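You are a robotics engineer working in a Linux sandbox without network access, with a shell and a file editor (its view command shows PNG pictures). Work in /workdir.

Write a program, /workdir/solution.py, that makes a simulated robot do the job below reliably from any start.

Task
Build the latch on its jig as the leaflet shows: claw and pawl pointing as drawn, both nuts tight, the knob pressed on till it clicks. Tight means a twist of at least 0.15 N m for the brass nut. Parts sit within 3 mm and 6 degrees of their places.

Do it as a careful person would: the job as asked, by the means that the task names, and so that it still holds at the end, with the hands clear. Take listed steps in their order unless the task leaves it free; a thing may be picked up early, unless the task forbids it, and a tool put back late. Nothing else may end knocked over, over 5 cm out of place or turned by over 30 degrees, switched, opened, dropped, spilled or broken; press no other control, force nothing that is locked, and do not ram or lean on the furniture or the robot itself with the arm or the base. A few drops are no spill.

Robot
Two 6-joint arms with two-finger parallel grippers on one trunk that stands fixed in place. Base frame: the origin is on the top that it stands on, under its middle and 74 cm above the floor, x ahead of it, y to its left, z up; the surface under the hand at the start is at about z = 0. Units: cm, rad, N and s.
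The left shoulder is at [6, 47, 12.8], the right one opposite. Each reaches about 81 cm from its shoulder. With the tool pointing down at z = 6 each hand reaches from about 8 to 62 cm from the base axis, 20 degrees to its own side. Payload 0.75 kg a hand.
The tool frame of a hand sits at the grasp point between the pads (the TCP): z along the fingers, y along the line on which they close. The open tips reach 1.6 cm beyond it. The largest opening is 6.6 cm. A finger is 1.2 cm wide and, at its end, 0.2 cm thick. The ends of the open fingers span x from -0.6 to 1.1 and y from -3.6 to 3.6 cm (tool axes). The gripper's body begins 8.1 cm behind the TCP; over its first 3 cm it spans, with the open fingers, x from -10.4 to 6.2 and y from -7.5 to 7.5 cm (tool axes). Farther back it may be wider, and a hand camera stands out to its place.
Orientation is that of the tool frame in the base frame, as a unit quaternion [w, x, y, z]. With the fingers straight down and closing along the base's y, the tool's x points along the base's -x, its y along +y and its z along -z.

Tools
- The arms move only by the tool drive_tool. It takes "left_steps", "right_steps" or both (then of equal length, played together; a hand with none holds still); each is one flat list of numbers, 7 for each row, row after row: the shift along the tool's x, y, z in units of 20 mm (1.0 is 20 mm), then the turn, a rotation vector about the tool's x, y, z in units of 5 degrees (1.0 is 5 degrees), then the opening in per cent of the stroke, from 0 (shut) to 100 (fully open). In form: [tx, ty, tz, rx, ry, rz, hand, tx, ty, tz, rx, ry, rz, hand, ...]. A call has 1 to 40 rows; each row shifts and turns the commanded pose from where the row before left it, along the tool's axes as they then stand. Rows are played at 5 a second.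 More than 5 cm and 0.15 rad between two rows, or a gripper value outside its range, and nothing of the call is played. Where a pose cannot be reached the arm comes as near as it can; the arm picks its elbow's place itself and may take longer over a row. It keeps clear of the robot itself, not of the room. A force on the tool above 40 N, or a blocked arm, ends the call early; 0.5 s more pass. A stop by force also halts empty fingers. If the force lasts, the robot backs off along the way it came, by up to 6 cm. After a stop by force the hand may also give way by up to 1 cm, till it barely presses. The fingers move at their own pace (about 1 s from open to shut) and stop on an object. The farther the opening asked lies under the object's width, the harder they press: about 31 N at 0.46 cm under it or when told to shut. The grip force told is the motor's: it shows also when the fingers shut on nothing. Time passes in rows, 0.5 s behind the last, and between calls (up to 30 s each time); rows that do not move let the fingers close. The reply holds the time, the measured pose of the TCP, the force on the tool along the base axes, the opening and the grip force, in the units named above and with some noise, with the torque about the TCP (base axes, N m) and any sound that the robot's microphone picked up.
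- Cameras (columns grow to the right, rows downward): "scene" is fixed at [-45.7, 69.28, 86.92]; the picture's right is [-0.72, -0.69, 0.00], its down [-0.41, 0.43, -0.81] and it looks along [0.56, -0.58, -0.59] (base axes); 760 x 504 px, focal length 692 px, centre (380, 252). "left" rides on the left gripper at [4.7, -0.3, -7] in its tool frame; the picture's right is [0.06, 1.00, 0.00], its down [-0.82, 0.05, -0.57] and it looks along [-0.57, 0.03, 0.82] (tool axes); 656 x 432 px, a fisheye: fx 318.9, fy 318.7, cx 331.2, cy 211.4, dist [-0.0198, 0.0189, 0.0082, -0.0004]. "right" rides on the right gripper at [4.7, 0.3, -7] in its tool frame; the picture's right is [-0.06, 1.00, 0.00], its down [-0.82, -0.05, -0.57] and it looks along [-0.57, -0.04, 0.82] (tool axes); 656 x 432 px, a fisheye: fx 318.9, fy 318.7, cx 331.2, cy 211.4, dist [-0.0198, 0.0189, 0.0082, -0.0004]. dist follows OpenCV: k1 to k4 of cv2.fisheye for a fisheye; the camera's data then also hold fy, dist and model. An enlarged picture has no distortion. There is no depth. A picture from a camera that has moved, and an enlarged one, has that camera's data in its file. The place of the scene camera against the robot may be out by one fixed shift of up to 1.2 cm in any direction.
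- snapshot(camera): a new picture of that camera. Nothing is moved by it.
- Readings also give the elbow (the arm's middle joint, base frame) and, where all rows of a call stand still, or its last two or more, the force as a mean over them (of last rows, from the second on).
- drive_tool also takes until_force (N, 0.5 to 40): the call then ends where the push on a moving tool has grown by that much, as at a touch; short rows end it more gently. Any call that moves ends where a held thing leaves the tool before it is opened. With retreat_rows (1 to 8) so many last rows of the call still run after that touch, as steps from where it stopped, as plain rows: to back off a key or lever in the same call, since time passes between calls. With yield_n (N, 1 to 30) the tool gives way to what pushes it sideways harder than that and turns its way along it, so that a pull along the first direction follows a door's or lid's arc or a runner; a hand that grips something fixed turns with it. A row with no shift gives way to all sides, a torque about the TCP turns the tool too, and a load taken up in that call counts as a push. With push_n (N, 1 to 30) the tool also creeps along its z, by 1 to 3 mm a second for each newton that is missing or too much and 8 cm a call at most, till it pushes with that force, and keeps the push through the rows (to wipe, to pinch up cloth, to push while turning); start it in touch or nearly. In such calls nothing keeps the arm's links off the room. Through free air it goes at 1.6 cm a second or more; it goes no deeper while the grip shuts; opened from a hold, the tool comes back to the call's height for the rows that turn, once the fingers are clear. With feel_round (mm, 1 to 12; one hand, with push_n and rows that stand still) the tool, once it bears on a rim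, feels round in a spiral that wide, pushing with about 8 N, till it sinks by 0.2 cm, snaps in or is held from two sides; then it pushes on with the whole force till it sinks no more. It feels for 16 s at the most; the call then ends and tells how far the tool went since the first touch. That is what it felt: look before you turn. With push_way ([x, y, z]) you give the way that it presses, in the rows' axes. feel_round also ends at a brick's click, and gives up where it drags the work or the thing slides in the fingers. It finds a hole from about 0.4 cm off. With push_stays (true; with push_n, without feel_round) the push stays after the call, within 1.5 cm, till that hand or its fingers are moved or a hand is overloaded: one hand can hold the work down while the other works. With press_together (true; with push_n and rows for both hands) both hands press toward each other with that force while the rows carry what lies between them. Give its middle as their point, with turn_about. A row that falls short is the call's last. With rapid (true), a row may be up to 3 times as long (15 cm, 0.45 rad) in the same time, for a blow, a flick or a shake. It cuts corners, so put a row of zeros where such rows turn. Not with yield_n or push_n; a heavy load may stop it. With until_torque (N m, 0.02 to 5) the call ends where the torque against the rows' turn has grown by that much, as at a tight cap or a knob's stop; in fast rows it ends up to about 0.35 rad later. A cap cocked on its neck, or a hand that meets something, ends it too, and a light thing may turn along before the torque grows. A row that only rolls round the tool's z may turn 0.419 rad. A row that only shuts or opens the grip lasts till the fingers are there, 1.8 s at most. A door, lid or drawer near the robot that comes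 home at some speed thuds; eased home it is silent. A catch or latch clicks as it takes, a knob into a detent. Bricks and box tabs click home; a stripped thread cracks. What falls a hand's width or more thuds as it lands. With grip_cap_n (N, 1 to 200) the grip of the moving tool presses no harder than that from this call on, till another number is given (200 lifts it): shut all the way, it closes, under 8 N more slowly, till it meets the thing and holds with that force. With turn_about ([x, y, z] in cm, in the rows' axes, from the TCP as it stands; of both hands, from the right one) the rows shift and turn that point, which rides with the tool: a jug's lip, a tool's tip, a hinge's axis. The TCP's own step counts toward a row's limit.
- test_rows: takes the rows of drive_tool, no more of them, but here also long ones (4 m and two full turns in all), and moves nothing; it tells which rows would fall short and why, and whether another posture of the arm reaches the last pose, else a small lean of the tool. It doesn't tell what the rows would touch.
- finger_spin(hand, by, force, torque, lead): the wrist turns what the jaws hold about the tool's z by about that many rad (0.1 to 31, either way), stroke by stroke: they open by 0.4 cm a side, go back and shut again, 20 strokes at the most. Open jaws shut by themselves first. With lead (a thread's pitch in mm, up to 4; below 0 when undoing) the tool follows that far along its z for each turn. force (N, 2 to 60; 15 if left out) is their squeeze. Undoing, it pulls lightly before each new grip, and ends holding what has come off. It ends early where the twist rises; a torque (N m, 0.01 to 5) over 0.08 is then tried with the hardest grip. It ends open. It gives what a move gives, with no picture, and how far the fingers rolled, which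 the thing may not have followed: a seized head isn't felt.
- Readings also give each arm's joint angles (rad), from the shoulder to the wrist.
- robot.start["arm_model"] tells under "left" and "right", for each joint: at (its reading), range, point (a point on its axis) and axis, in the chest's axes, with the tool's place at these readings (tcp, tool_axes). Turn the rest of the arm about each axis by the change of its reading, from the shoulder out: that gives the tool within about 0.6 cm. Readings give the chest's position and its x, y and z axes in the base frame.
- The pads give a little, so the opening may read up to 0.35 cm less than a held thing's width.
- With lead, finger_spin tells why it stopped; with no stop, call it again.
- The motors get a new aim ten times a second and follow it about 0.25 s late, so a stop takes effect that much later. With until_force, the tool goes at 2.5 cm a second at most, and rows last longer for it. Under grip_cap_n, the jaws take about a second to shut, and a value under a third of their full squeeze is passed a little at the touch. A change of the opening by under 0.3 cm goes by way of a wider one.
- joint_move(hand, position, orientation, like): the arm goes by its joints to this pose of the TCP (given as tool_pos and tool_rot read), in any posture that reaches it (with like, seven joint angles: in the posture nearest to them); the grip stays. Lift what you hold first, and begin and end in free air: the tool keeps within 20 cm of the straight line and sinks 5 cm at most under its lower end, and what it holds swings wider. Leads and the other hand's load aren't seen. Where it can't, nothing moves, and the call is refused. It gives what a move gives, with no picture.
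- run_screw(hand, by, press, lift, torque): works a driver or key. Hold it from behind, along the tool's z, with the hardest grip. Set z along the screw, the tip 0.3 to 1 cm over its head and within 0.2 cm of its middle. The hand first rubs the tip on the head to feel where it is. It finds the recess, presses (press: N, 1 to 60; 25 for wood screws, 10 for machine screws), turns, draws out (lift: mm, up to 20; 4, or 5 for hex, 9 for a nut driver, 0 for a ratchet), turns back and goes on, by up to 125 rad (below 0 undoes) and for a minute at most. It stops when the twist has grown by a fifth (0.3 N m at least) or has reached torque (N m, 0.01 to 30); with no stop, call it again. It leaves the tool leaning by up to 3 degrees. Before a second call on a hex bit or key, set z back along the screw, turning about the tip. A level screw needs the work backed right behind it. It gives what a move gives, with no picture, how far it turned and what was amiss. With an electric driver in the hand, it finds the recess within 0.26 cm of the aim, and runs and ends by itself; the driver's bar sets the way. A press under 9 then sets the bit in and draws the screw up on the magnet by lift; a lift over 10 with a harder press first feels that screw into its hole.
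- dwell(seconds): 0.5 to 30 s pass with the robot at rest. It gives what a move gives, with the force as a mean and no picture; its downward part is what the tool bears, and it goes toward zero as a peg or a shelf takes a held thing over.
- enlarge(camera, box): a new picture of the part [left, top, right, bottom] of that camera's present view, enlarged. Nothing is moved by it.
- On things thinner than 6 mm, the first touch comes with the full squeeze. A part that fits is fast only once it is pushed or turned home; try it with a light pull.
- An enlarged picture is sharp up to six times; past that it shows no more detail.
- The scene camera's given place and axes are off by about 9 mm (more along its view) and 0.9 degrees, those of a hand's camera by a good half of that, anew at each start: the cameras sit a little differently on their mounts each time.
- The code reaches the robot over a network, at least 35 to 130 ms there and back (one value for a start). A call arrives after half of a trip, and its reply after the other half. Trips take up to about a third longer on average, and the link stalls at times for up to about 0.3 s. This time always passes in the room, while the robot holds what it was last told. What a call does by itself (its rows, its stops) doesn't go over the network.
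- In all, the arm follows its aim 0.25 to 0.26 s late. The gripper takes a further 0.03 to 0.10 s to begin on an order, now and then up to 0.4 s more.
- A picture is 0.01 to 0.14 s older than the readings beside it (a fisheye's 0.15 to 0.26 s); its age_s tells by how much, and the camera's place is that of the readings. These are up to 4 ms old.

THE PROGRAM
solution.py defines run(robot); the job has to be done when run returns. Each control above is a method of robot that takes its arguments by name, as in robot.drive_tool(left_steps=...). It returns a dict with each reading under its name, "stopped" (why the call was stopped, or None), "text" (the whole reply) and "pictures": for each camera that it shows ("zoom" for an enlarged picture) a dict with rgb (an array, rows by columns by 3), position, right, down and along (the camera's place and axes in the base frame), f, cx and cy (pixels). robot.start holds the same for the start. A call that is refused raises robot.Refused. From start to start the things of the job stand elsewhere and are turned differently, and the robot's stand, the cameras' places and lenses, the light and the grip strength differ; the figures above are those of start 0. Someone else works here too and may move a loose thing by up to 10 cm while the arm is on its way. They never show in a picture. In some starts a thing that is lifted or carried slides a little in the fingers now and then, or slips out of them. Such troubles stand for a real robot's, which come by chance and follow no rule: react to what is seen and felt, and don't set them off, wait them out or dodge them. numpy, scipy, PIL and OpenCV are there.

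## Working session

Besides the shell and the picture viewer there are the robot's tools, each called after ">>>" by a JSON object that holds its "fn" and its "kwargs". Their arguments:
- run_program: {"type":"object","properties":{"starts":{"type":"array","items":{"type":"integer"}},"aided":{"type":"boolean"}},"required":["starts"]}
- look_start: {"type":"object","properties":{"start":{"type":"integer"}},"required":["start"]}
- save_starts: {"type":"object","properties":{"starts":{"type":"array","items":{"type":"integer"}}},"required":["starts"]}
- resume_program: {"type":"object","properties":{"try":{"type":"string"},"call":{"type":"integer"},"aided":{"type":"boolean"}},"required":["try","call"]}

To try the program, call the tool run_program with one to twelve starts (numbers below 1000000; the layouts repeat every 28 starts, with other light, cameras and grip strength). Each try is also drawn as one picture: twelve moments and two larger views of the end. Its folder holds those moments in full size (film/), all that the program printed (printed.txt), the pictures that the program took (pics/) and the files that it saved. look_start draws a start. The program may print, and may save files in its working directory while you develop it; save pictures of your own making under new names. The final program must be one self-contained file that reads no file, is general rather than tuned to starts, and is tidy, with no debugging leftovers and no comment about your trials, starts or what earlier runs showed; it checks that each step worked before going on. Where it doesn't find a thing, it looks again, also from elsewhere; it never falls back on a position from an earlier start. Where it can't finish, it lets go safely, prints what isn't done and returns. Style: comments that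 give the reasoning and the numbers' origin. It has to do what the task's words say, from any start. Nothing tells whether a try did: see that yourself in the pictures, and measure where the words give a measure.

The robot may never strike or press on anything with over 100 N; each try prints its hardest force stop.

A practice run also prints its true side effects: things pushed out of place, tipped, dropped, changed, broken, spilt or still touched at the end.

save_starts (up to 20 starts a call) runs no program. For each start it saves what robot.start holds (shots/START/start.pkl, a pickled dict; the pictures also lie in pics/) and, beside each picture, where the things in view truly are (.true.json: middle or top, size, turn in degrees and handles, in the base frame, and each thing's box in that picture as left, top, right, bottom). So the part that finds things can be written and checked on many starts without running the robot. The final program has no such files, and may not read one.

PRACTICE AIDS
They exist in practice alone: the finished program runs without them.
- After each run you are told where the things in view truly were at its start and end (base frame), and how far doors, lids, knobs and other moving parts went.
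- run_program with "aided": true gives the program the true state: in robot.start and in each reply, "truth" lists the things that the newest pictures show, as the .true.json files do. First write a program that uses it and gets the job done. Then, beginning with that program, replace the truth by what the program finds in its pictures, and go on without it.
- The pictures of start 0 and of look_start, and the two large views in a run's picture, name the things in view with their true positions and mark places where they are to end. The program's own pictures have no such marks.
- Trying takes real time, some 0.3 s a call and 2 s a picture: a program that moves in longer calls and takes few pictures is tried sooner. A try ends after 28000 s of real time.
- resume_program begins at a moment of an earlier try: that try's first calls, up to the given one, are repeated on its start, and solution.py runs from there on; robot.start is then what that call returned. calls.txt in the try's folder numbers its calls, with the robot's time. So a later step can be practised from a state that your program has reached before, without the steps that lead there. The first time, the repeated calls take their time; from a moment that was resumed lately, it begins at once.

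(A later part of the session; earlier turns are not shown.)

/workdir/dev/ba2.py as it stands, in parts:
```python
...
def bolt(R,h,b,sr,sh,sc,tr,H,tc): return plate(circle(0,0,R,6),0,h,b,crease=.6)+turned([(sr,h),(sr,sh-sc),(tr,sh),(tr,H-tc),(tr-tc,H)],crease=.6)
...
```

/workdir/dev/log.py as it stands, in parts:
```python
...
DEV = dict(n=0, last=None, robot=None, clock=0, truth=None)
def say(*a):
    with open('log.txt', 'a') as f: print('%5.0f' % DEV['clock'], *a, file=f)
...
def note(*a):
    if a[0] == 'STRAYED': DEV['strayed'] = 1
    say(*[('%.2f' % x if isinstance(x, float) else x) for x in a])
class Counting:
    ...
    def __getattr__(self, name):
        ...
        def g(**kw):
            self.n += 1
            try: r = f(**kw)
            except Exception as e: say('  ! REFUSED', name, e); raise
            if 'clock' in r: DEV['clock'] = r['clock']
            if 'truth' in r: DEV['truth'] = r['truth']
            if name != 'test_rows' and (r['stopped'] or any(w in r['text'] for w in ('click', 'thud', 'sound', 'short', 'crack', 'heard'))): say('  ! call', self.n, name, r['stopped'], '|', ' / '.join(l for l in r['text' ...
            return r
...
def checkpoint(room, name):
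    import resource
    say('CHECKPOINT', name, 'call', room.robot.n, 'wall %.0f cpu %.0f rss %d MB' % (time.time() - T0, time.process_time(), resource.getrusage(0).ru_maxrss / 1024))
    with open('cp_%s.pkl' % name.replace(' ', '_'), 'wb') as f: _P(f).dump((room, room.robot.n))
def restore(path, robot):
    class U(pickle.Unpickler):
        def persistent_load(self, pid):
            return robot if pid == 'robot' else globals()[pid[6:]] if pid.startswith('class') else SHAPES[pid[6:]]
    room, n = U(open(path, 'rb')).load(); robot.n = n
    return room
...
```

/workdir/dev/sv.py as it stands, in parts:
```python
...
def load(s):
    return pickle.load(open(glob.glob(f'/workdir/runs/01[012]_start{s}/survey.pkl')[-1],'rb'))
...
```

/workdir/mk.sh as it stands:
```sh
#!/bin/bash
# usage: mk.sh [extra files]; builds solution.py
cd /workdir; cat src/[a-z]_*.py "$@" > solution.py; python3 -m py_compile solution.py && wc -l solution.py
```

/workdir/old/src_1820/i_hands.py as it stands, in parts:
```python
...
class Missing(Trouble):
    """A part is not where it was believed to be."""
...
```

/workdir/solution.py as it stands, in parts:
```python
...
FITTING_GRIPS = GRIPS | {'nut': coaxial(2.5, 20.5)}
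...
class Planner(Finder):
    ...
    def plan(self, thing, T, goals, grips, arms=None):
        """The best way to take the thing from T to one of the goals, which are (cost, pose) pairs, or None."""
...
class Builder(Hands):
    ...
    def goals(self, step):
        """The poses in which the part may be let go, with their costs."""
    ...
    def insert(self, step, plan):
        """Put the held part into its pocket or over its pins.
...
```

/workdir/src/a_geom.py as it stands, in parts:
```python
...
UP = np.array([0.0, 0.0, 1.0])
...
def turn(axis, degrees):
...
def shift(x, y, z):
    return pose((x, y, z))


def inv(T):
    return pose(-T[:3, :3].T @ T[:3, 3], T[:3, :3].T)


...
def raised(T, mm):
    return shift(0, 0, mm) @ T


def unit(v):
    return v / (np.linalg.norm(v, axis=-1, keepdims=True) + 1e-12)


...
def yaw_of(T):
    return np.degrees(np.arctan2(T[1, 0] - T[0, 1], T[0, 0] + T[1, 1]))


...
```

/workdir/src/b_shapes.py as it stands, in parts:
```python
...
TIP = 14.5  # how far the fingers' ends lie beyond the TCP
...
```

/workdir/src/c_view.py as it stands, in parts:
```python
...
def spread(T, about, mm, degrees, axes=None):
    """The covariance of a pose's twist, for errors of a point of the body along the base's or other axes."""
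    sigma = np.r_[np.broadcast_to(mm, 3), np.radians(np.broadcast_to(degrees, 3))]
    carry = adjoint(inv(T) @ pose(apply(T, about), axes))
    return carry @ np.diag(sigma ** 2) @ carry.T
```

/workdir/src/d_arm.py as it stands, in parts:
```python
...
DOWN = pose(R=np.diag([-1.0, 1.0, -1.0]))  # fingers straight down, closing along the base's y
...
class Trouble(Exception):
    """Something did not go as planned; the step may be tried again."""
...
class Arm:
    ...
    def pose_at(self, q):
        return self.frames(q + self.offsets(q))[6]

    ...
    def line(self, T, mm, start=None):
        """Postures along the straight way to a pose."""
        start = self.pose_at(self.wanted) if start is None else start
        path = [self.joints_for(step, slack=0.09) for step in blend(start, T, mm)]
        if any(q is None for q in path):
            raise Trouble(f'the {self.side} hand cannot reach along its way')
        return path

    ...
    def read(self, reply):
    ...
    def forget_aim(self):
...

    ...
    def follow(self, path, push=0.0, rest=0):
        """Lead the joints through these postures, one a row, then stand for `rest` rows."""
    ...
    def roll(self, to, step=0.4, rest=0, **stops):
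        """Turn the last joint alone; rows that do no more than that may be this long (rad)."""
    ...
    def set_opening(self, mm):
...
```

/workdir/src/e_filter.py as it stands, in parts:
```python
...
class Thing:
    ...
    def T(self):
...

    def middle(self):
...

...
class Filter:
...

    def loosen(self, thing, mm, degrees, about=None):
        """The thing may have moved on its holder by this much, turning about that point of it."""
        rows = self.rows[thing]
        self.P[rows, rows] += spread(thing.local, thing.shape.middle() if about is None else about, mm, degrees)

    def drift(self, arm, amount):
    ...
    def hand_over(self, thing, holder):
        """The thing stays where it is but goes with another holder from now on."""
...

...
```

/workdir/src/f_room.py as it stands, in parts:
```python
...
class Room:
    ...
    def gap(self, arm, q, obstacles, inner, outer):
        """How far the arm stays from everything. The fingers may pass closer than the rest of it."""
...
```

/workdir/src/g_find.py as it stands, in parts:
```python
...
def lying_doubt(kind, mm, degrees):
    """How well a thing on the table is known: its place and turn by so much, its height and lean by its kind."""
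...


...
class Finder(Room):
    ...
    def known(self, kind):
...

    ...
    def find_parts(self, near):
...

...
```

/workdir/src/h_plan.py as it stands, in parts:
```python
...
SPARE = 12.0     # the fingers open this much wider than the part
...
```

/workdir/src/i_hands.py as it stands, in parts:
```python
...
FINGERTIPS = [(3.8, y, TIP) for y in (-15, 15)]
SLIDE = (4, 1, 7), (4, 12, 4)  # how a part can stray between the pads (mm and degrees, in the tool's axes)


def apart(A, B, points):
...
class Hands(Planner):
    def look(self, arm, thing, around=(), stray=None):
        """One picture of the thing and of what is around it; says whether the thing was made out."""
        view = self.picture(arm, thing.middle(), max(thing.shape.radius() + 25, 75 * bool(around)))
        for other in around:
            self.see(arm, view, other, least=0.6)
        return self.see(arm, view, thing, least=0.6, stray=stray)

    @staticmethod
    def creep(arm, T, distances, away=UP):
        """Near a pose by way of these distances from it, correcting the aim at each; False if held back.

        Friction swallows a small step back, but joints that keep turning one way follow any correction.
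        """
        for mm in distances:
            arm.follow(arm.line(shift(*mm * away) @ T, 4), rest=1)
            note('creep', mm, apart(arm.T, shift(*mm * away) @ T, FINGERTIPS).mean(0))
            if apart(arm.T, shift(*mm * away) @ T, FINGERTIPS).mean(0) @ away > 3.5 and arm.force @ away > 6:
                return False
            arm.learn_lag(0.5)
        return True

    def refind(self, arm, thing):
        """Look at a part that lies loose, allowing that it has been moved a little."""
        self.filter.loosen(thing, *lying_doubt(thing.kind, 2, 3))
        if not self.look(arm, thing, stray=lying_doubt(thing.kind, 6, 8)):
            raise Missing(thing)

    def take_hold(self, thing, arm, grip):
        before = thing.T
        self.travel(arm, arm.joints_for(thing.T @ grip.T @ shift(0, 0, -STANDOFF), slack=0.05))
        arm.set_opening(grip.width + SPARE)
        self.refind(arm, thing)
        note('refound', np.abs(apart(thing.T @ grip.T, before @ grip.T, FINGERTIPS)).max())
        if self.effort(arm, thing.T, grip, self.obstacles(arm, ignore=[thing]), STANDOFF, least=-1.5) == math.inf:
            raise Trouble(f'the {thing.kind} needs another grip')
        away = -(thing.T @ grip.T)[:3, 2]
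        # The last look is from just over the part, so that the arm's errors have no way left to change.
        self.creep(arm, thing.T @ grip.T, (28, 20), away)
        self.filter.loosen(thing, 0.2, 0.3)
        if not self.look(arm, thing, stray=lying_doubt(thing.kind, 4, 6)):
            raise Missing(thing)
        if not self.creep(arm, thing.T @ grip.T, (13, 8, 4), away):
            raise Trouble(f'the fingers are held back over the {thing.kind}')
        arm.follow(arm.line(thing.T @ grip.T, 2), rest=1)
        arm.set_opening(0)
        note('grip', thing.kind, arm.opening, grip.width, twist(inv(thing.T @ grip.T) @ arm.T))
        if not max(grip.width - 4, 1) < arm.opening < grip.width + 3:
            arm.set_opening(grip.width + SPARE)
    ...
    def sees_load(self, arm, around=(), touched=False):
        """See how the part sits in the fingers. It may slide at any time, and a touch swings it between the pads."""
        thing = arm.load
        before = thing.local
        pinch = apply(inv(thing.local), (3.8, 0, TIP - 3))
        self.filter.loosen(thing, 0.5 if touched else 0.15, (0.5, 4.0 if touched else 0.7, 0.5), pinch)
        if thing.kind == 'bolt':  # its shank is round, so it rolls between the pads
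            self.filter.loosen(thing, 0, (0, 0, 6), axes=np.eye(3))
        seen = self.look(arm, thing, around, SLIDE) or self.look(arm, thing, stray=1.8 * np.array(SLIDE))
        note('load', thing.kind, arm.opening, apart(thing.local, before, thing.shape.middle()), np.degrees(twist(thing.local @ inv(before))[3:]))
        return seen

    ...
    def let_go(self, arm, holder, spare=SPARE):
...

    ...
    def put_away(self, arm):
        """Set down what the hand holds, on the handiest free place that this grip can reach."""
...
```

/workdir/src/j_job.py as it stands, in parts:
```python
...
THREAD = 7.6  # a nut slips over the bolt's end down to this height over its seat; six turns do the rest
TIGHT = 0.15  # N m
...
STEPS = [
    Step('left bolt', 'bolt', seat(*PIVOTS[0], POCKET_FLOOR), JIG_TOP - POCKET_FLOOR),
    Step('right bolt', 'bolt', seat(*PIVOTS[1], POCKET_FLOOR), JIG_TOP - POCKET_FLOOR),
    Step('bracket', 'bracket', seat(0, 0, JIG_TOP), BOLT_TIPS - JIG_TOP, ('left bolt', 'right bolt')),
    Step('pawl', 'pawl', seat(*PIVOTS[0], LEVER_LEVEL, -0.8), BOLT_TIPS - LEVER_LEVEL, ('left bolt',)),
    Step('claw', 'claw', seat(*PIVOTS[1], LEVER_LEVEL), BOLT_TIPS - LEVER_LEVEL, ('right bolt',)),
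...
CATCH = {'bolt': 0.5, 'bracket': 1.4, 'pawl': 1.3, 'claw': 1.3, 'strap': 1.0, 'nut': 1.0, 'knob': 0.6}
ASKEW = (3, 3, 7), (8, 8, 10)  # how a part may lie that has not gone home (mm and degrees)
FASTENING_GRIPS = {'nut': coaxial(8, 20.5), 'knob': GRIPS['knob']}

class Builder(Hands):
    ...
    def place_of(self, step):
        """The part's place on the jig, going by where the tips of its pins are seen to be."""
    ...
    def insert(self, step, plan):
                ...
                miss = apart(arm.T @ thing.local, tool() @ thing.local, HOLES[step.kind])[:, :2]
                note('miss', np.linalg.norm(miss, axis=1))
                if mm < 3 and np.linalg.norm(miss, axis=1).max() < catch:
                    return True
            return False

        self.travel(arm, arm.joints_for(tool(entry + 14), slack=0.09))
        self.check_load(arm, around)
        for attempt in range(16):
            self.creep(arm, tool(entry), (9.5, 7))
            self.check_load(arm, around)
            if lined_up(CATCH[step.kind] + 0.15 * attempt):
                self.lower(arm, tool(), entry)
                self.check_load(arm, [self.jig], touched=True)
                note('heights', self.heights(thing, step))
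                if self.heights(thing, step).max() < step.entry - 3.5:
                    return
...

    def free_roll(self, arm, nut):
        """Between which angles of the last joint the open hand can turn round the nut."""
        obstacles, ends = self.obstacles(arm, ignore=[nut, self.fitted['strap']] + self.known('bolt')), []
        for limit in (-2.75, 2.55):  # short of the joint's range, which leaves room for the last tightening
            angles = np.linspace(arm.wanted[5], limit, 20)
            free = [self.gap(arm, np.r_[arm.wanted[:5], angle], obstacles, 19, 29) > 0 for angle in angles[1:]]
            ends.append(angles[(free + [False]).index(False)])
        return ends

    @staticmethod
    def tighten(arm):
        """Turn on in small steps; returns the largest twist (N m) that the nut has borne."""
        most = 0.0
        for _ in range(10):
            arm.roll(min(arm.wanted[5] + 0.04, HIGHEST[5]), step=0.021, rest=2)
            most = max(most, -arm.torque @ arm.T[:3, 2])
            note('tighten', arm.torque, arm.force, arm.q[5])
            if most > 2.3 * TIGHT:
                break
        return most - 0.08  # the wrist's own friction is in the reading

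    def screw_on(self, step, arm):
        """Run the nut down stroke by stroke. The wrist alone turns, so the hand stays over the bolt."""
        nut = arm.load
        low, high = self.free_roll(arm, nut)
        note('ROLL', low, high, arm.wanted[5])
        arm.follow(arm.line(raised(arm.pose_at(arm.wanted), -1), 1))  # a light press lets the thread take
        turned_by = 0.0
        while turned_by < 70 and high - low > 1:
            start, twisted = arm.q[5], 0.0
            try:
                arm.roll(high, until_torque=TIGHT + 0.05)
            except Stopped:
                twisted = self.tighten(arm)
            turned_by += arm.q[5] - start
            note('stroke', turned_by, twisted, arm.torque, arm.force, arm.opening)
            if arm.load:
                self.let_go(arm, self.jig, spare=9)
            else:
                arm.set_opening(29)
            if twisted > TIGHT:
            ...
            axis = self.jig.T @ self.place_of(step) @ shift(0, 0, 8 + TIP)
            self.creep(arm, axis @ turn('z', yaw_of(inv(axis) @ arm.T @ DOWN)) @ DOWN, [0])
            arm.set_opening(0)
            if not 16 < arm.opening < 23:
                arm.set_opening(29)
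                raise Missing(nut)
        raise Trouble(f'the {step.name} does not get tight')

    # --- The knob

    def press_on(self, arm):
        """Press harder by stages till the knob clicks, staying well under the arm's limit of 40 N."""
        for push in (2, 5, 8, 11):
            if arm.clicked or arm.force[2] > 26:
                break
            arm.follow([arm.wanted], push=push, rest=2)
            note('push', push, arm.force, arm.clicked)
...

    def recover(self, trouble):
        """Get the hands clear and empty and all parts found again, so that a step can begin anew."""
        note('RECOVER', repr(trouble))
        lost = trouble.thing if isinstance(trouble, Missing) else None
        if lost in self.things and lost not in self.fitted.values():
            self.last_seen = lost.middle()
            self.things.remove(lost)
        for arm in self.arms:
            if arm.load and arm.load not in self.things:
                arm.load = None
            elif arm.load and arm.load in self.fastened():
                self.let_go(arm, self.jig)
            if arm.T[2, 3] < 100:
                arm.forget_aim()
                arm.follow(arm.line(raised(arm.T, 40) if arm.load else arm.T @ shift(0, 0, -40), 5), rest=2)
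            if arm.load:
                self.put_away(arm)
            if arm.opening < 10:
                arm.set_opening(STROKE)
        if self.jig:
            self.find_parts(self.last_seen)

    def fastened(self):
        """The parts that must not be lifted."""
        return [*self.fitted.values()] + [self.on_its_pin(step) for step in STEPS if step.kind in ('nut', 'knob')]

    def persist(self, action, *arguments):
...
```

```bash
cd /workdir; cat src/c_view.py
```

```text
# ----------------------------------------------------------------------------------------------
# Pictures, and fitting the shapes' edges to them.
# ----------------------------------------------------------------------------------------------
class Body:
    """A shape at a pose."""

    def __init__(self, shape, T):
        self.shape, self.T = shape, T


class View:
    """A pinhole picture; T is the camera's pose (x right, y down, z along the view)."""

    def __init__(self, picture):
        self.T = self.told = camera_pose(picture)
        self.rgb = np.asarray(picture['rgb'])[..., :3]
        self.size = np.array(self.rgb.shape[1::-1])
        self.f = float(picture['f'])
        self.centre = np.array([picture['cx'], picture['cy']]) - 0.5
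        self.cache = {}

    def pixels(self, points):
        """Where points of the camera's frame appear."""
        return self.f * points[..., :2] / np.maximum(points[..., 2:], 1e-3) + self.centre

    def project(self, points):
        return self.pixels(apply(inv(self.T), points))

    def on_level(self, pixels, height=0.0):
        """Where the rays through these pixels meet the level of that height."""
        rays = np.insert((pixels - self.centre) / self.f, 2, 1.0, axis=-1) @ self.T[:3, :3].T
        return self.T[:3, 3] + rays * (height - self.T[2, 3]) / np.minimum(rays[..., 2:], -1e-3)

    def scale(self, point):
        """Pixels per mm at that point."""
        return self.f / max(apply(inv(self.T), point)[2], 10.0)

    def inside(self, pixels, margin=3):
        return ((pixels > margin) & (pixels < self.size - 1 - margin)).all(-1)

    def sample(self, pixels, blur):
        if blur not in self.cache:
            self.cache[blur] = cv2.GaussianBlur(self.rgb.astype(np.float32), (0, 0), blur)
        grid = pixels.reshape(len(pixels), -1, 2).astype(np.float32)
        colours = cv2.remap(self.cache[blur], grid, None, cv2.INTER_LINEAR, borderMode=cv2.BORDER_REPLICATE)
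        return colours.reshape(pixels.shape[:-1] + (3,))

    def edge_maps(self, cell):
        """For each of 8 directions, how clear an edge each cell of the picture holds (0 to 1)."""
        if 'edges' not in self.cache:
            image = cv2.GaussianBlur(self.rgb.astype(np.float32), (0, 0), 0.9)
            fine = image - cv2.GaussianBlur(image, (0, 0), 3.0)
            gx, gy = cv2.Sobel(fine, -1, 1, 0) / 8, cv2.Sobel(fine, -1, 0, 1) / 8
            xx, yy, xy = (cv2.blur((a * b).sum(2), (3, 3)) for a, b in ((gx, gx), (gy, gy), (gx, gy)))
            power = np.hypot(xx - yy, 2 * xy)
            strength, angle = power / (power + (1 + 0.015 * image.mean(2)) ** 2), np.arctan2(2 * xy, xx - yy)
            self.cache['edges'] = [strength * np.clip(2 * np.cos(angle - k * math.pi / 4) - 1, 0, 1) for k in range(8)]
        if ('edges', cell) not in self.cache:
            pooled = [cv2.dilate(m, np.ones((cell, cell), np.uint8))[cell // 2::cell, cell // 2::cell]
                      for m in self.cache['edges']]
            maps = np.array([cv2.GaussianBlur(m, (0, 0), 0.7) for m in pooled])
            self.cache['edges', cell] = maps - 0.5 * maps.mean(0)  # clutter has edges in all directions
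        return self.cache['edges', cell]

    def colours(self):
        """Masks of the four colours of the job's things, told from the table's by ratios, which shadows keep."""
        if 'colours' not in self.cache:
            red, green, blue = np.log(cv2.GaussianBlur(self.rgb.astype(np.float32), (0, 0), 1.0) + 10).transpose(2, 0, 1)
            warm, yellow = red - blue, green - (red + blue) / 2
            # The table is the warmest of the large, bright faces. Against it, steel and black paint read
            # about -0.22, the strap -1.1, brass +0.65 and the knob +0.9 with a yellow of -0.5.
            plain = (green > np.percentile(green, 75) - 0.5) & (np.abs(warm - 0.25) < 0.3)
            warm -= np.percentile(warm[plain], 80) if plain.any() else 0.3
            self.cache['colours'] = {'grey': (warm < -0.125) & (warm > -0.6), 'blue': warm < -0.6,
                                     'brass': (warm > 0.25) & (yellow > -0.1), 'red': (warm > 0.25) & (yellow < -0.2)}
        return self.cache['colours']

    def silhouette(self, body):
        """The pixels that a body covers."""
        shape, mask = body.shape.at(inv(self.T) @ body.T), np.zeros(self.size[::-1], bool)
        corners = self.pixels(shape.corners())
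        low, high = (np.clip(v, 0, self.size).astype(int) for v in (corners.min(0), corners.max(0) + 2))
        if (high > low).all():
            step = int(max(high - low) / 130) + 1
            grid = np.mgrid[low[0]:high[0]:step, low[1]:high[1]:step].T + (step - 1) / 2
            far = 5000 * np.insert((grid - self.centre) / self.f, 2, 1.0, axis=2)
            covered = hidden(far.reshape(-1, 3), shape).reshape(grid.shape[:2]).repeat(step, 0).repeat(step, 1)
            mask[low[1]:high[1], low[0]:high[0]] = covered[:high[1] - low[1], :high[0] - low[0]]
        return mask


def grown(mask, pixels):
    return cv2.distanceTransform((~mask).astype(np.uint8), cv2.DIST_L2, 3) <= pixels


def camera_pose(picture):
    axes = np.array([picture['right'], picture['down'], picture['along']], float).T
    return pose(np.array(picture['position']) * 10, Rotation.from_matrix(axes).as_matrix())


class Trace:
    """Points along the edges of a body that a view should show, where other bodies do not cover them."""

    def __init__(self, view, body, others=(), most=600):
        self.view, self.body = view, body
        shape = body.shape.at(inv(view.T) @ body.T)
        facing = (shape.sides * shape.edges[:, :1]).sum(2) < 0
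        weight = np.where(facing[:, 0] != facing[:, 1], shape.weight[:, 0], shape.weight[:, 1] * facing[:, 0])
        ends = view.pixels(shape.edges)
        length = np.linalg.norm(ends[:, 1] - ends[:, 0], axis=1)
        length = np.minimum(length, 3000) * (weight > 0) * (shape.edges[:, :, 2].min(1) > 10)
        total = np.cumsum(length)
        spacing = max(np.clip(total[-1] / 150, 2, 5), total[-1] / (3 * most))
        marks = np.arange(spacing / 2, total[-1], spacing)
        index = np.searchsorted(total, marks)
        part = (1 - (total[index] - marks) / length[index])[:, None]
        points = shape.edges[index, 0] * (1 - part) + shape.edges[index, 1] * part
        keep = np.flatnonzero(~hidden(points, shape))
        possible = weight[index[keep]].sum()
        keep = keep[view.inside(view.pixels(points[keep]))]
        for other in others:
            if other is not body and len(keep):
                keep = keep[~hidden(points[keep], other.shape.at(inv(view.T) @ other.T))]
        self.shown = weight[index[keep]].sum() / max(possible, 1e-9)
        keep = keep[::len(keep) // most + 1]
        self.weight = weight[index[keep]]
        a, b = body.shape.edges[index[keep]].transpose(1, 0, 2)
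        self.points, self.along = a + part[keep] * (b - a), unit(b - a)
        self.scale = view.scale(apply(body.T, body.shape.middle()))

    def place(self):
        """The points' pixels and the edges' normals there, at the body's present pose."""
        T = inv(self.view.T) @ self.body.T
        at = self.view.pixels(apply(T, self.points))
        along = unit(self.view.pixels(apply(T, self.points + 0.1 * self.along)) - at)
        return at, along[:, ::-1] * [-1, 1]

    def slide(self, reach):
        """The shift in the picture (pixels) that lays the edges best onto it, and its merit."""
        if not len(self.points):
            return np.zeros(2), 0.0
        at, normal = self.place()
        cell = int(np.clip(round(reach / 14), 2, 6))
        n = int(reach / cell) + 1
        if ('padded', cell, n) not in self.view.cache:
            self.view.cache['padded', cell, n] = np.pad(self.view.edge_maps(cell), ((0, 0), (n, n + 1), (n, n + 1)))
        windows = np.lib.stride_tricks.sliding_window_view(
            self.view.cache['padded', cell, n], (2 * n + 1, 2 * n + 1), axis=(1, 2))
        bins = np.round(np.arctan2(normal[:, 1], normal[:, 0]) * 8 / np.pi).astype(int) % 8
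        x, y = ((at + 0.5) // cell).astype(int).T
        merit = np.tensordot(self.weight.astype(np.float32), windows[bins, y, x], 1) / (self.weight.sum() + 5)
        away = np.arange(-n, n + 1) / n
        merit *= 1 - 0.1 * (away[:, None] ** 2 + away[None] ** 2)
        row, column = np.unravel_index(merit.argmax(), merit.shape)
        return np.array([column - n, row - n], float) * cell, float(merit.max())

    def search(self, reach):
        """Find, for each point, the likeliest step in colour across the edge within reach (pixels)."""
        at, self.normal = self.place()
        step = max(0.5, reach / 12)
        offsets = np.arange(-14, 15) * step
        along = self.normal[:, ::-1] * [-1, 1]
        grid = (at[:, None, None] + offsets[None, :, None, None] * self.normal[:, None, None]
                + np.array([-2.0, 0, 2.0])[None, None, :, None] * along[:, None, None])
        colour = self.view.sample(grid, 0.7 if step < 1 else 1.2).mean(2)
        slope = (colour[:, 2:] - colour[:, :-2]) / 2
        # A shadow's soft rim is a wide slope and an edge a narrow one: take the wide part away.
        wide = cv2.blur(slope, (9, 1), borderType=cv2.BORDER_REPLICATE)
        sharp = np.maximum(((slope - wide) * unit(slope)).sum(2), 0) / min(step, 1)
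        strength = sharp / (sharp + 2 + 0.03 * colour[:, 1:-1].mean(2))
        peak = (sharp[:, 1:-1] >= sharp[:, :-2]) & (sharp[:, 1:-1] > sharp[:, 2:])
        merit = peak * strength[:, 1:-1] * np.exp(-(offsets[2:-2] / reach) ** 2)
        best = merit.argmax(1) + 1
        rows = np.arange(len(best))
        before, here, after = (sharp[rows, best + k] for k in (-1, 0, 1))
        fine = np.clip(0.5 * (before - after) / np.minimum(before - 2 * here + after, -1e-6), -0.5, 0.5)
        self.found = at + (offsets[best + 1] + fine * step)[:, None] * self.normal
        self.strength = strength[rows, best] * (merit.max(1) > 0)

    def misses(self):
        return ((self.view.project(apply(self.body.T, self.points)) - self.found) * self.normal).sum(1)

    def pull(self, reach):
        """Normal equations (H, g) for a small twist of the body that would remove the misses."""
        misses = self.misses()
        slopes = np.einsum('ni,nij->nj', self.normal, pixel_slopes(self.view, self.body.T, self.points))
        # An edge is good to half a pixel and 0.12 mm of shape; its points share these errors,
        # so a whole body counts for no more than 25 independent ones.
        error = max(math.hypot(0.5, 0.12 * self.scale), 0.25 * reach)
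        weight = self.weight * np.clip(2.5 * self.strength, 0, 1) / (1 + (misses / (1.6 * error)) ** 2) ** 2
        weight *= min(0.3, 25 / self.weight.sum()) / error ** 2
        return slopes.T @ (slopes * weight[:, None]), slopes.T @ (misses * weight)

    def support(self):
        """The share of the points that have a clear edge right under them."""
        if not len(self.points):
            return 0.0
        good = np.clip(2.5 * self.strength, 0, 1) * (np.abs(self.misses()) < max(1.1, 0.3 * self.scale))
        return float((good * self.weight).sum() / (self.weight.sum() + 2))


def pixel_slopes(view, T, points):
    """How the pixels of a body's points move with a small twist of the body, as (n, 2, 6)."""
    to_camera = inv(view.T) @ T
    p = apply(to_camera, points)
    R = to_camera[:3, :3]
    shifts = view.f / p[:, 2, None, None] * (R[:2] - (p[:, :2] / p[:, 2:])[:, :, None] * R[2])
    return np.concatenate([shifts, cross(points[:, None], shifts)], axis=2)


def likeliest(view, shape, poses, covariance, reach, others=()):
    """Slide each of the poses over the picture; returns them as moved, the best first, with their merits."""
    tried = []
    for T in poses:
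        trace = Trace(view, Body(shape, T), others, most=200)
        pixels, merit = trace.slide(reach)
        G = pixel_slopes(view, T, shape.middle()[None])[0][:, :3]
        C = covariance[:3, :3]
        tried.append((merit, T @ shift(*C @ G.T @ np.linalg.solve(G @ C @ G.T + np.eye(2), pixels))))
    return sorted(tried, key=lambda pair: -pair[0])


def fit(view, body, expected, covariance, others, reach):
    """Pull the body's edges onto the picture, searching less far in each round; returns its trace.

    The body was expected at that pose, with that covariance.
    """
    prior = np.linalg.inv(covariance)
    for i, r in enumerate([r for r in (17, 12, 9, 6, 4, 3, 2.5, 2.5) if r <= reach]):
        if i % 3 == 0:
            trace = Trace(view, body, others)
        if not len(trace.points):
            break
        trace.search(r)
        for _ in range(3):
            H, g = trace.pull(r)
            body.T = body.T @ untwist(np.linalg.solve(H + prior, -g - prior @ twist(inv(expected) @ body.T)))
    return trace


def locate(view, shape, expected, covariance, others=()):
    """Fit a shape that is expected at about this pose. If that is vague, start from several guesses."""
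    points = np.vstack([shape.middle(), shape.corners()[::len(shape.corners()) // 30 + 1]])
    G = pixel_slopes(view, expected, points)
    place, form = (math.sqrt(np.einsum('nij,jk,nik->n', g, covariance, g).max()) for g in (G[:1], G - G[0]))
    if place + form < 3.5:
        return fit(view, Body(shape, expected), expected, covariance, others, max(4, 2.6 * (place + form)))
    # Sliding covers the place in the picture; the guesses cover what is left, in steps of a few pixels.
    gain = covariance @ G[0].T @ np.linalg.inv(G[0] @ covariance @ G[0].T + np.eye(2))
    draws = np.random.default_rng(0).standard_normal((int(min(form ** 1.5, 60)), 6))
    draws = 1.2 * draws @ np.linalg.cholesky(covariance).T @ (np.eye(6) - gain @ G[0]).T
    guesses = [expected] + [expected @ untwist(draw) for draw in draws]
    slid = likeliest(view, shape, guesses, covariance, min(3 * place + 4, 200), others)
    starts = zip([T for _, T in slid[:2] + slid], (6, 6, 12, 12, 17, 17)[:2 + int(form)])
    traces = [fit(view, Body(shape, T), expected, covariance, others, reach) for T, reach in starts]

    def merit(trace):
        return trace.support() - 0.004 * surprise(expected, trace.body.T, covariance)

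    best = max(traces, key=merit)
    return max(best, fit(view, Body(shape, best.body.T), expected, covariance, others, 12), key=merit)


def surprise(expected, found, covariance):
    """The squared distance of two poses, in standard deviations."""
    away = twist(inv(expected) @ found)
    return away @ np.linalg.solve(covariance, away)


def spread(T, about, mm, degrees, axes=None):
    """The covariance of a pose's twist, for errors of a point of the body along the base's or other axes."""
    sigma = np.r_[np.broadcast_to(mm, 3), np.radians(np.broadcast_to(degrees, 3))]
    carry = adjoint(inv(T) @ pose(apply(T, about), axes))
    return carry @ np.diag(sigma ** 2) @ carry.T
```

```bash
cd /workdir; python3 - <<'E'
def sub(path, old, new, count=1):
    s=open(path).read(); assert old in s, (path, old); open(path,'w').write(s.replace(old,new,count))
def between(path, a, b, new):
    s=open(path).read(); i=s.index(a); j=s.index(b,i); open(path,'w').write(s[:i]+new+s[j:])

sub('src/e_filter.py', """    def loosen(self, thing, mm, degrees, about=None):
        \"\"\"The thing may have moved on its holder by this much, turning about that point of it.\"\"\"
        rows = self.rows[thing]
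        self.P[rows, rows] += spread(thing.local, thing.shape.middle() if about is None else about, mm, degrees)
""", """    def loosen(self, thing, mm, degrees, about=None, axes=None):
        \"\"\"The thing may have moved on its holder by this much, turning about that point of it.\"\"\"
        rows, about = self.rows[thing], thing.shape.middle() if about is None else about
        self.P[rows, rows] += spread(thing.local, about, mm, degrees, axes)
""")
sub('src/i_hands.py', """        if thing.kind == 'bolt':  # its shank is round, so it rolls between the pads
            self.filter.loosen(thing, 0, (0, 0, 6), axes=np.eye(3))""", """        if thing.kind == 'bolt':  # its shank is round, so little keeps it from turning between the pads
            self.filter.loosen(thing, 0, (0, 0, 6), axes=thing.local[:3, :3])""")

between('src/j_job.py', "    def free_roll(", "    # --- The knob", '''    def free_roll(self, arm, nut):
        """From which angle of the last joint to which the open hand can turn clockwise round the nut."""
        obstacles, ends = self.obstacles(arm, ignore=[nut, self.fitted['strap']] + self.known('bolt')), []
        for limit in arm.sign[5] * np.array([-2.75, 2.55]):  # short of its range, to leave room for tightening
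            angles = np.linspace(arm.wanted[5], limit, 20)
            free = [self.gap(arm, np.r_[arm.wanted[:5], angle], obstacles, 19, 29) > 0 for angle in angles[1:]]
            ends.append(angles[(free + [False]).index(False)])
        return ends

    def grip_anew(self, step, arm, angle, aside):
        """Let go of the nut, turn the wrist back to that angle and take the nut again, so far along the pads."""
        def over_nut():
            # The fingertips keep 7.5 mm over the strap, which clears the bracket's hook.
            axis = self.jig.T @ self.place_of(step) @ shift(0, 0, 7.5 + TIP)
            return axis @ turn('z', yaw_of(inv(axis) @ arm.pose_at(arm.wanted) @ DOWN)) @ DOWN @ shift(-aside, 0, 0)

        arm.set_opening(30)
        arm.follow(arm.line(raised(over_nut(), 11), 6))
        arm.roll(angle)
        self.creep(arm, over_nut(), (6, 2.5, 0))
        arm.set_opening(0)
        if not 16 < arm.opening < 23:
            arm.set_opening(30)
            raise Trouble(f'the fingers did not close well on the {step.name}')

    @staticmethod
    def tighten(arm):
        """Turn on in small steps; returns the largest twist (N m) that the nut has borne."""
        most = 0.0
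        with contextlib.suppress(Stopped):  # the pads may roll off the round nut
            for _ in range(9):
                arm.roll(arm.wanted[5] + 0.04 * arm.sign[5], step=0.021, rest=2)
                most = max(most, -arm.torque @ arm.T[:3, 2])
                note('tighten', arm.torque, arm.force, arm.q[5], arm.opening)
                if most > 2.4 * TIGHT:
                    break
        return most - 0.08  # the wrist's own friction is in the reading

    def screw_on(self, step, arm):
        """Run the nut down stroke by stroke. The wrist alone turns, so the hand stays over the bolt."""
        nut, arm.load = arm.load, None
        self.filter.hand_over(nut, self.jig)
        self.filter.loosen(nut, (0.3, 0.3, THREAD / 2), 0.5)
        back, ahead = self.free_roll(arm, nut)
        note('ROLL', back, ahead, arm.wanted[5])
        if abs(ahead - back) < 1:
            raise Trouble(f'the hand has no room to turn the {step.name}')
        arm.follow(arm.line(raised(arm.pose_at(arm.wanted), -1), 1))  # a light press lets the thread take
        twists = []
        for _ in range(math.ceil(55 / abs(ahead - back)) + 2):  # 55 rad are half as much again as the thread has
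            try:
                arm.roll(ahead if (ahead - arm.wanted[5]) * arm.sign[5] > 0 else arm.wanted[5], until_torque=TIGHT)
                note('stroke', arm.torque, arm.force, arm.opening)
            except Stopped:
                # For the hard turn the nut has to sit in the middle of the pads, not at the tool's axis.
                self.grip_anew(step, arm, np.clip(arm.q[5] - 0.4 * arm.sign[5], *sorted((back, ahead))), 3)
                twists.append(self.tighten(arm))
                note('twists', twists)
                if max(twists) > (1.5 if len(twists) < 3 else 1) * TIGHT:
                    return arm.set_opening(30)
            self.grip_anew(step, arm, back, 1)
        raise Trouble(f'the {step.name} does not get tight')

''')

between('src/j_job.py', "    def recover(self", "    def fastened(", '''    @staticmethod
    def back_off(arm):
        """Go up from the work; an arm at full stretch has to draw in for that."""
        inwards = unit((arm.shoulder - arm.T[:3, 3]) * (1, 1, 0))
        for way in (40 * UP, 15 * UP, 25 * UP + 15 * inwards):
            if arm.T[2, 3] < 100:
                with contextlib.suppress(Trouble):
                    arm.forget_aim()
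                    return arm.follow(arm.line(shift(*way) @ arm.T, 5), rest=2)

    def recover(self, trouble):
        """Get the hands clear and empty and all parts found again, so that a step can begin anew."""
        note('RECOVER', repr(trouble))
        lost = trouble.thing if isinstance(trouble, Missing) else None
        if lost in self.things and lost not in self.fitted.values():
            self.last_seen = lost.middle()
            self.things.remove(lost)
        for arm in self.arms:
            if not lost:
                arm.setbacks.append(arm.q)
            if arm.load and arm.load not in self.things:
                arm.load = None
            elif arm.load and arm.load in self.fastened():
                self.let_go(arm, self.jig)
            elif not arm.load and arm.grip == 0:
                arm.set_opening(arm.opening + SPARE)
            self.back_off(arm)
            if arm.load:
                self.put_away(arm)
        if self.jig:
            self.find_parts(self.last_seen)

''')
sub('src/j_job.py', "for attempt in range(16):", "for attempt in range(12):")
sub('src/i_hands.py', """        self.filter.loosen(thing, *lying_doubt(thing.kind, 2, 3))
        if not self.look(arm, thing, stray=lying_doubt(thing.kind, 6, 8)):
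            raise Missing(thing)
""", """        self.filter.loosen(thing, *lying_doubt(thing.kind, 2, 3))
        if not self.look(arm, thing, stray=ASKEW if thing.holder else lying_doubt(thing.kind, 6, 8)):
            raise Missing(thing)
""")
sub('src/j_job.py', "ASKEW = (3, 3, 7), (8, 8, 10)  # how a part may lie that has not gone home (mm and degrees)\n", "")
sub('src/i_hands.py', "in the tool's axes)\n", "in the tool's axes)\nASKEW = (3, 3, 7), (8, 8, 10)  # how a part may lie on the jig if it has not gone home\n")
sub('dev/log.py', "            self.n += 1\n", "            self.n += 1\n            if DEV['clock'] > DEV.get('limit', 1900): raise RuntimeError('dev time limit')\n")
E
cat > dev/r1.py <<'E'

def run(robot):
    import traceback
    r = Counting(robot)
    import glob
    tag = {'left': 1, 'right': 8}
    for s in (1, 8):
        b = restore('/workdir/runs/021_start%d/cp_strap.pkl' % s, r)
        if np.abs(b.arms[0].told[:3, 3] / 10 - robot.start['left_tool_pos']).max() < .1 and np.abs(b.arms[1].told[:3, 3] / 10 - robot.start['right_tool_pos']).max() < .1: break
    b.wall = b.known('leaflet')[0].T[0, 3] + 200
    for a in b.arms: a.setbacks = []; a.set_out = (a.q, a.q)
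    try:
        for step in STEPS[6:8]:
            b.persist(b.fit, step); checkpoint(b, step.name)
    except Exception as e:
        say(traceback.format_exc()); print(repr(e))
E
./mk.sh dev/log.py dev/r1.py; grep "CHECKPOINT strap" runs/021_start{1,8}/log.txt
```

```text
2125 solution.py
runs/021_start1/log.txt:  644 CHECKPOINT strap call 404 wall 1408 cpu 121 rss 214 MB
runs/021_start8/log.txt:  515 CHECKPOINT strap call 276 wall 1213 cpu 110 rss 206 MB
```

>>> {"fn": "resume_program", "kwargs": {"try": "021_start1", "call": 404, "aided": true}}

```text
start 1: the program ran to its end; ended at 979 s after 462 calls; force stops 0; side effects: none; picture: runs/022_start1/film.png
truly, at the start (base frame, cm): latch bracket middle [30.5, 33.9, 1.1], turned -171.0 degrees; pivot bolt middle [41.3, -15.9, 1.8], turned 2.0 degrees; pivot bolt middle [18.9, 1.9, 1.8], turned 74.0 degrees; forked claw middle [45.7, -23.6, 0.4], turned 145.0 degrees; latch pawl middle [29.2, -14.5, 1.0], turned 56.0 degrees; cover strap middle [36.4, -25.1, 1.4], turned -102.0 degrees; brass nut middle [27.7, 11.3, 0.8], turned -60.0 degrees; brass nut middle [20.4, -36.7, 0.8], turned -14.0 degrees; release knob middle [49.2, -30.1, 1.3], turned 106.0 degrees; bracket rest middle [35.0, 25.1, 0.6], turned -64.0 degrees; strap rest middle [36.4, -25.1, 0.6], turned -102.0 degrees; leaflet middle [61.0, -4.9, 13.3], turned -91.0 degrees
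truly, at the end (base frame, cm): latch bracket middle [38.4, -2.0, 4.1], turned -90.0 degrees; pivot bolt middle [38.3, -5.7, 4.0], turned 90.0 degrees; pivot bolt middle [37.6, 1.1, 4.0], turned -30.0 degrees; forked claw middle [36.5, -5.6, 3.7], turned -90.0 degrees; latch pawl middle [39.0, 0.1, 4.3], turned -89.0 degrees; cover strap middle [37.9, -2.3, 4.3], turned -85.0 degrees; brass nut middle [27.7, 11.3, 0.8], turned -60.0 degrees; brass nut middle [20.4, -36.7, 0.8], turned -14.0 degrees; release knob middle [49.2, -30.1, 1.3], turned 106.0 degrees; strap rest middle [36.3, -25.1, 0.6], turned -102.0 degrees; leaflet middle [61.0, -4.9, 13.3], turned -91.0 degrees; bracket rest middle [35.0, 25.1, 0.6], turned -64.0 degrees
Trouble('no grip is free for the nut')
```

```bash
cd /workdir; cut -c1-200 runs/022_start1/log.txt | head -50
```

```text
    0 RECOVER Trouble('no grip is free for the nut')
  888 RECOVER Trouble('no grip is free for the nut')
  888 RECOVER Trouble('no grip is free for the nut')
  888 RECOVER Trouble('no grip is free for the nut')
  888 RECOVER Trouble('no grip is free for the nut')
  888 RECOVER Trouble('no grip is free for the nut')
  888 RECOVER Trouble('no grip is free for the nut')
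  888 Traceback (most recent call last):
  File "solution.py", line 2123, in run
    b.persist(b.fit, step); checkpoint(b, step.name)
    ~~~~~~~~~^^^^^^^^^^^^^
  File "solution.py", line 1998, in persist
    raise trouble
  File "solution.py", line 1995, in persist
    return action(*arguments)
  File "solution.py", line 1886, in fit
    plan = self.fetch(step)
  File "solution.py", line 1722, in fetch
    self.relay(things[0], step)
    ~~~~~~~~~~^^^^^^^^^^^^^^^^^
  File "solution.py", line 1702, in relay
    raise Trouble(f'no grip is free for the {step.kind}')
<run_path>.Trouble: no grip is free for the nut
```

```bash
cd /workdir; cat > dev/q1.py <<'E'
import sys; sys.path.insert(0,'/workdir')
import solution as S, numpy as np, json, pickle
from solution import *
class R:
    Refused=Exception
    start=pickle.load(open('/workdir/shots/0/start.pkl','rb'))
    def test_rows(self,**k): return {'text':'','stopped':None}
b=restore('/workdir/runs/021_start1/cp_strap.pkl',Counting(R()))
b.wall = b.known('leaflet')[0].T[0, 3] + 200
for a in b.arms: a.setbacks = []; a.set_out = (a.q, a.q)
print(b.wall, b.arms[0].told[:3,3], b.arms[1].told[:3,3])
for t in b.things: print(t.kind, t.middle(), '%.1f'%yaw_of(t.T))
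for n in b.known('nut'):
    p=b.plan(n,n.T,b.goals(STEPS[6]),FITTING_GRIPS['nut']); print(p and (p.cost,p.arm.side))
E
python3 dev/q1.py; tail -62 runs/022_start1/calls.txt | tr '\n' ';'
```

```text
728.083050003267 [350.3 471.8 198.2] [381.1 -40.7  79.7]
jig [386.53 -20.44  15.12] -89.4
leaflet [600.09 -37.11 135.18] -90.4
strap [385.78 -20.44  43.85] 96.0
strap rest [ 372.59 -257.05    6.  ] 77.5
pawl [395.62   4.12  42.46] -90.3
claw [372.35 -53.05  37.13] -89.4
bolt [382.43  13.29  40.3 ] -90.2
bolt [389.75 -54.7   39.35] 90.9
nut [281.38 115.19   7.95] -0.0
knob [ 501.86 -298.2    13.  ] -0.0
bracket [390.09 -17.25  40.47] -89.0
bracket rest [353.79 254.33   6.  ] 116.7
nut [ 214.94 -367.49    7.95] 0.0
(np.float64(0.8691099798276927), 'left')
None
805 825.5 s test_rows;806 825.7 s test_rows;807 825.9 s test_rows;808 826.1 s test_rows;809 826.3 s test_rows;810 826.5 s test_rows;811 826.8 s test_rows;812 827.0 s test_rows;813 827.2 s test_rows;814 827.5 s test_rows;815 827.8 s test_rows;816 828.0 s test_rows;817 828.2 s test_rows;818 828.4 s test_rows;819 828.6 s test_rows;820 828.8 s test_rows;821 829.0 s test_rows;822 829.2 s test_rows;823 829.4 s test_rows;824 829.6 s test_rows;825 829.8 s test_rows;826 830.1 s test_rows;827 830.3 s test_rows;828 830.6 s test_rows;829 830.9 s test_rows;830 831.2 s test_rows;831 831.4 s test_rows;832 831.7 s test_rows;833 831.9 s test_rows;834 848.0 s test_rows;835 848.2 s test_rows;836 848.4 s test_rows;837 848.6 s test_rows;838 848.8 s test_rows;839 849.0 s test_rows;840 849.3 s test_rows;841 849.5 s test_rows;842 849.7 s test_rows;843 849.9 s test_rows;844 850.1 s test_rows;845 850.3 s test_rows;846 850.5 s test_rows;847 850.7 s test_rows;848 850.9 s test_rows;849 851.1 s test_rows;850 851.3 s test_rows;851 851.5 s test_rows;852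 851.7 s test_rows;853 852.0 s test_rows;854 852.2 s test_rows;855 852.4 s test_rows;856 852.7 s test_rows;857 885.7 s joint_move;858 888.5 s drive_tool;859 918.5 s test_rows;860 918.6 s test_rows;861 948.6 s test_rows;862 948.7 s test_rows;863 948.8 s test_rows;864 948.9 s test_rows;865 978.9 s test_rows;866 979.0 s test_rows;
```

```bash
cd /workdir; cat > dev/r1.py <<'E'

def run(robot):
    import traceback
    r = Counting(robot)
    b = restore('/workdir/runs/021_start1/cp_strap.pkl', r)
    say(b.arms[0].told[:3, 3], b.arms[1].told[:3, 3], robot.start.get('left_tool_pos'), robot.start.get('right_tool_pos'))
    b.wall = b.known('leaflet')[0].T[0, 3] + 200
    for a in b.arms: a.setbacks = []; a.set_out = (a.q, a.q)
    try:
        for step in STEPS[6:8]:
            b.persist(b.fit, step); checkpoint(b, step.name)
    except Exception as e:
        say(traceback.format_exc()); print(repr(e))
E
./mk.sh dev/log.py dev/r1.py; sed -n 400,408p runs/022_start1/calls.txt
```

```text
2122 solution.py
400 636.1 s drive_tool
401 636.2 s enlarge
402 639.5 s drive_tool
403 641.5 s drive_tool
404 641.5 s enlarge
405 641.7 s test_rows
406 641.9 s test_rows
407 642.2 s test_rows
408 642.4 s test_rows
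```

>>> {"fn": "resume_program", "kwargs": {"try": "021_start1", "call": 404, "aided": true}}

```text
start 1: the program ran to its end; ended at 1049 s after 276 calls; force stops 0; side effects: none; picture: runs/023_start1/film.png
truly, at the start (base frame, cm): latch bracket middle [30.5, 33.9, 1.1], turned -171.0 degrees; pivot bolt middle [41.3, -15.9, 1.8], turned 2.0 degrees; pivot bolt middle [18.9, 1.9, 1.8], turned 74.0 degrees; forked claw middle [45.7, -23.6, 0.4], turned 145.0 degrees; latch pawl middle [29.2, -14.5, 1.0], turned 56.0 degrees; cover strap middle [36.4, -25.1, 1.4], turned -102.0 degrees; brass nut middle [27.7, 11.3, 0.8], turned -60.0 degrees; brass nut middle [20.4, -36.7, 0.8], turned -14.0 degrees; release knob middle [49.2, -30.1, 1.3], turned 106.0 degrees; bracket rest middle [35.0, 25.1, 0.6], turned -64.0 degrees; strap rest middle [36.4, -25.1, 0.6], turned -102.0 degrees; leaflet middle [61.0, -4.9, 13.3], turned -91.0 degrees
truly, at the end (base frame, cm): latch bracket middle [38.4, -2.0, 4.1], turned -89.0 degrees; pivot bolt middle [38.3, -5.7, 4.0], turned 85.0 degrees; pivot bolt middle [37.6, 1.1, 4.0], turned -34.0 degrees; forked claw middle [36.6, -5.6, 3.7], turned -90.0 degrees; latch pawl middle [39.0, 0.1, 4.3], turned -88.0 degrees; cover strap middle [37.9, -2.3, 4.3], turned -84.0 degrees; brass nut middle [37.6, 1.1, 5.3], turned -120.0 degrees; brass nut middle [38.3, -5.7, 5.3], turned 72.0 degrees; release knob middle [49.2, -30.1, 1.3], turned 106.0 degrees; strap rest middle [36.3, -25.1, 0.6], turned -102.0 degrees; leaflet middle [61.0, -4.9, 13.3], turned -91.0 degrees; bracket rest middle [35.0, 25.1, 0.6], turned -64.0 degrees
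```

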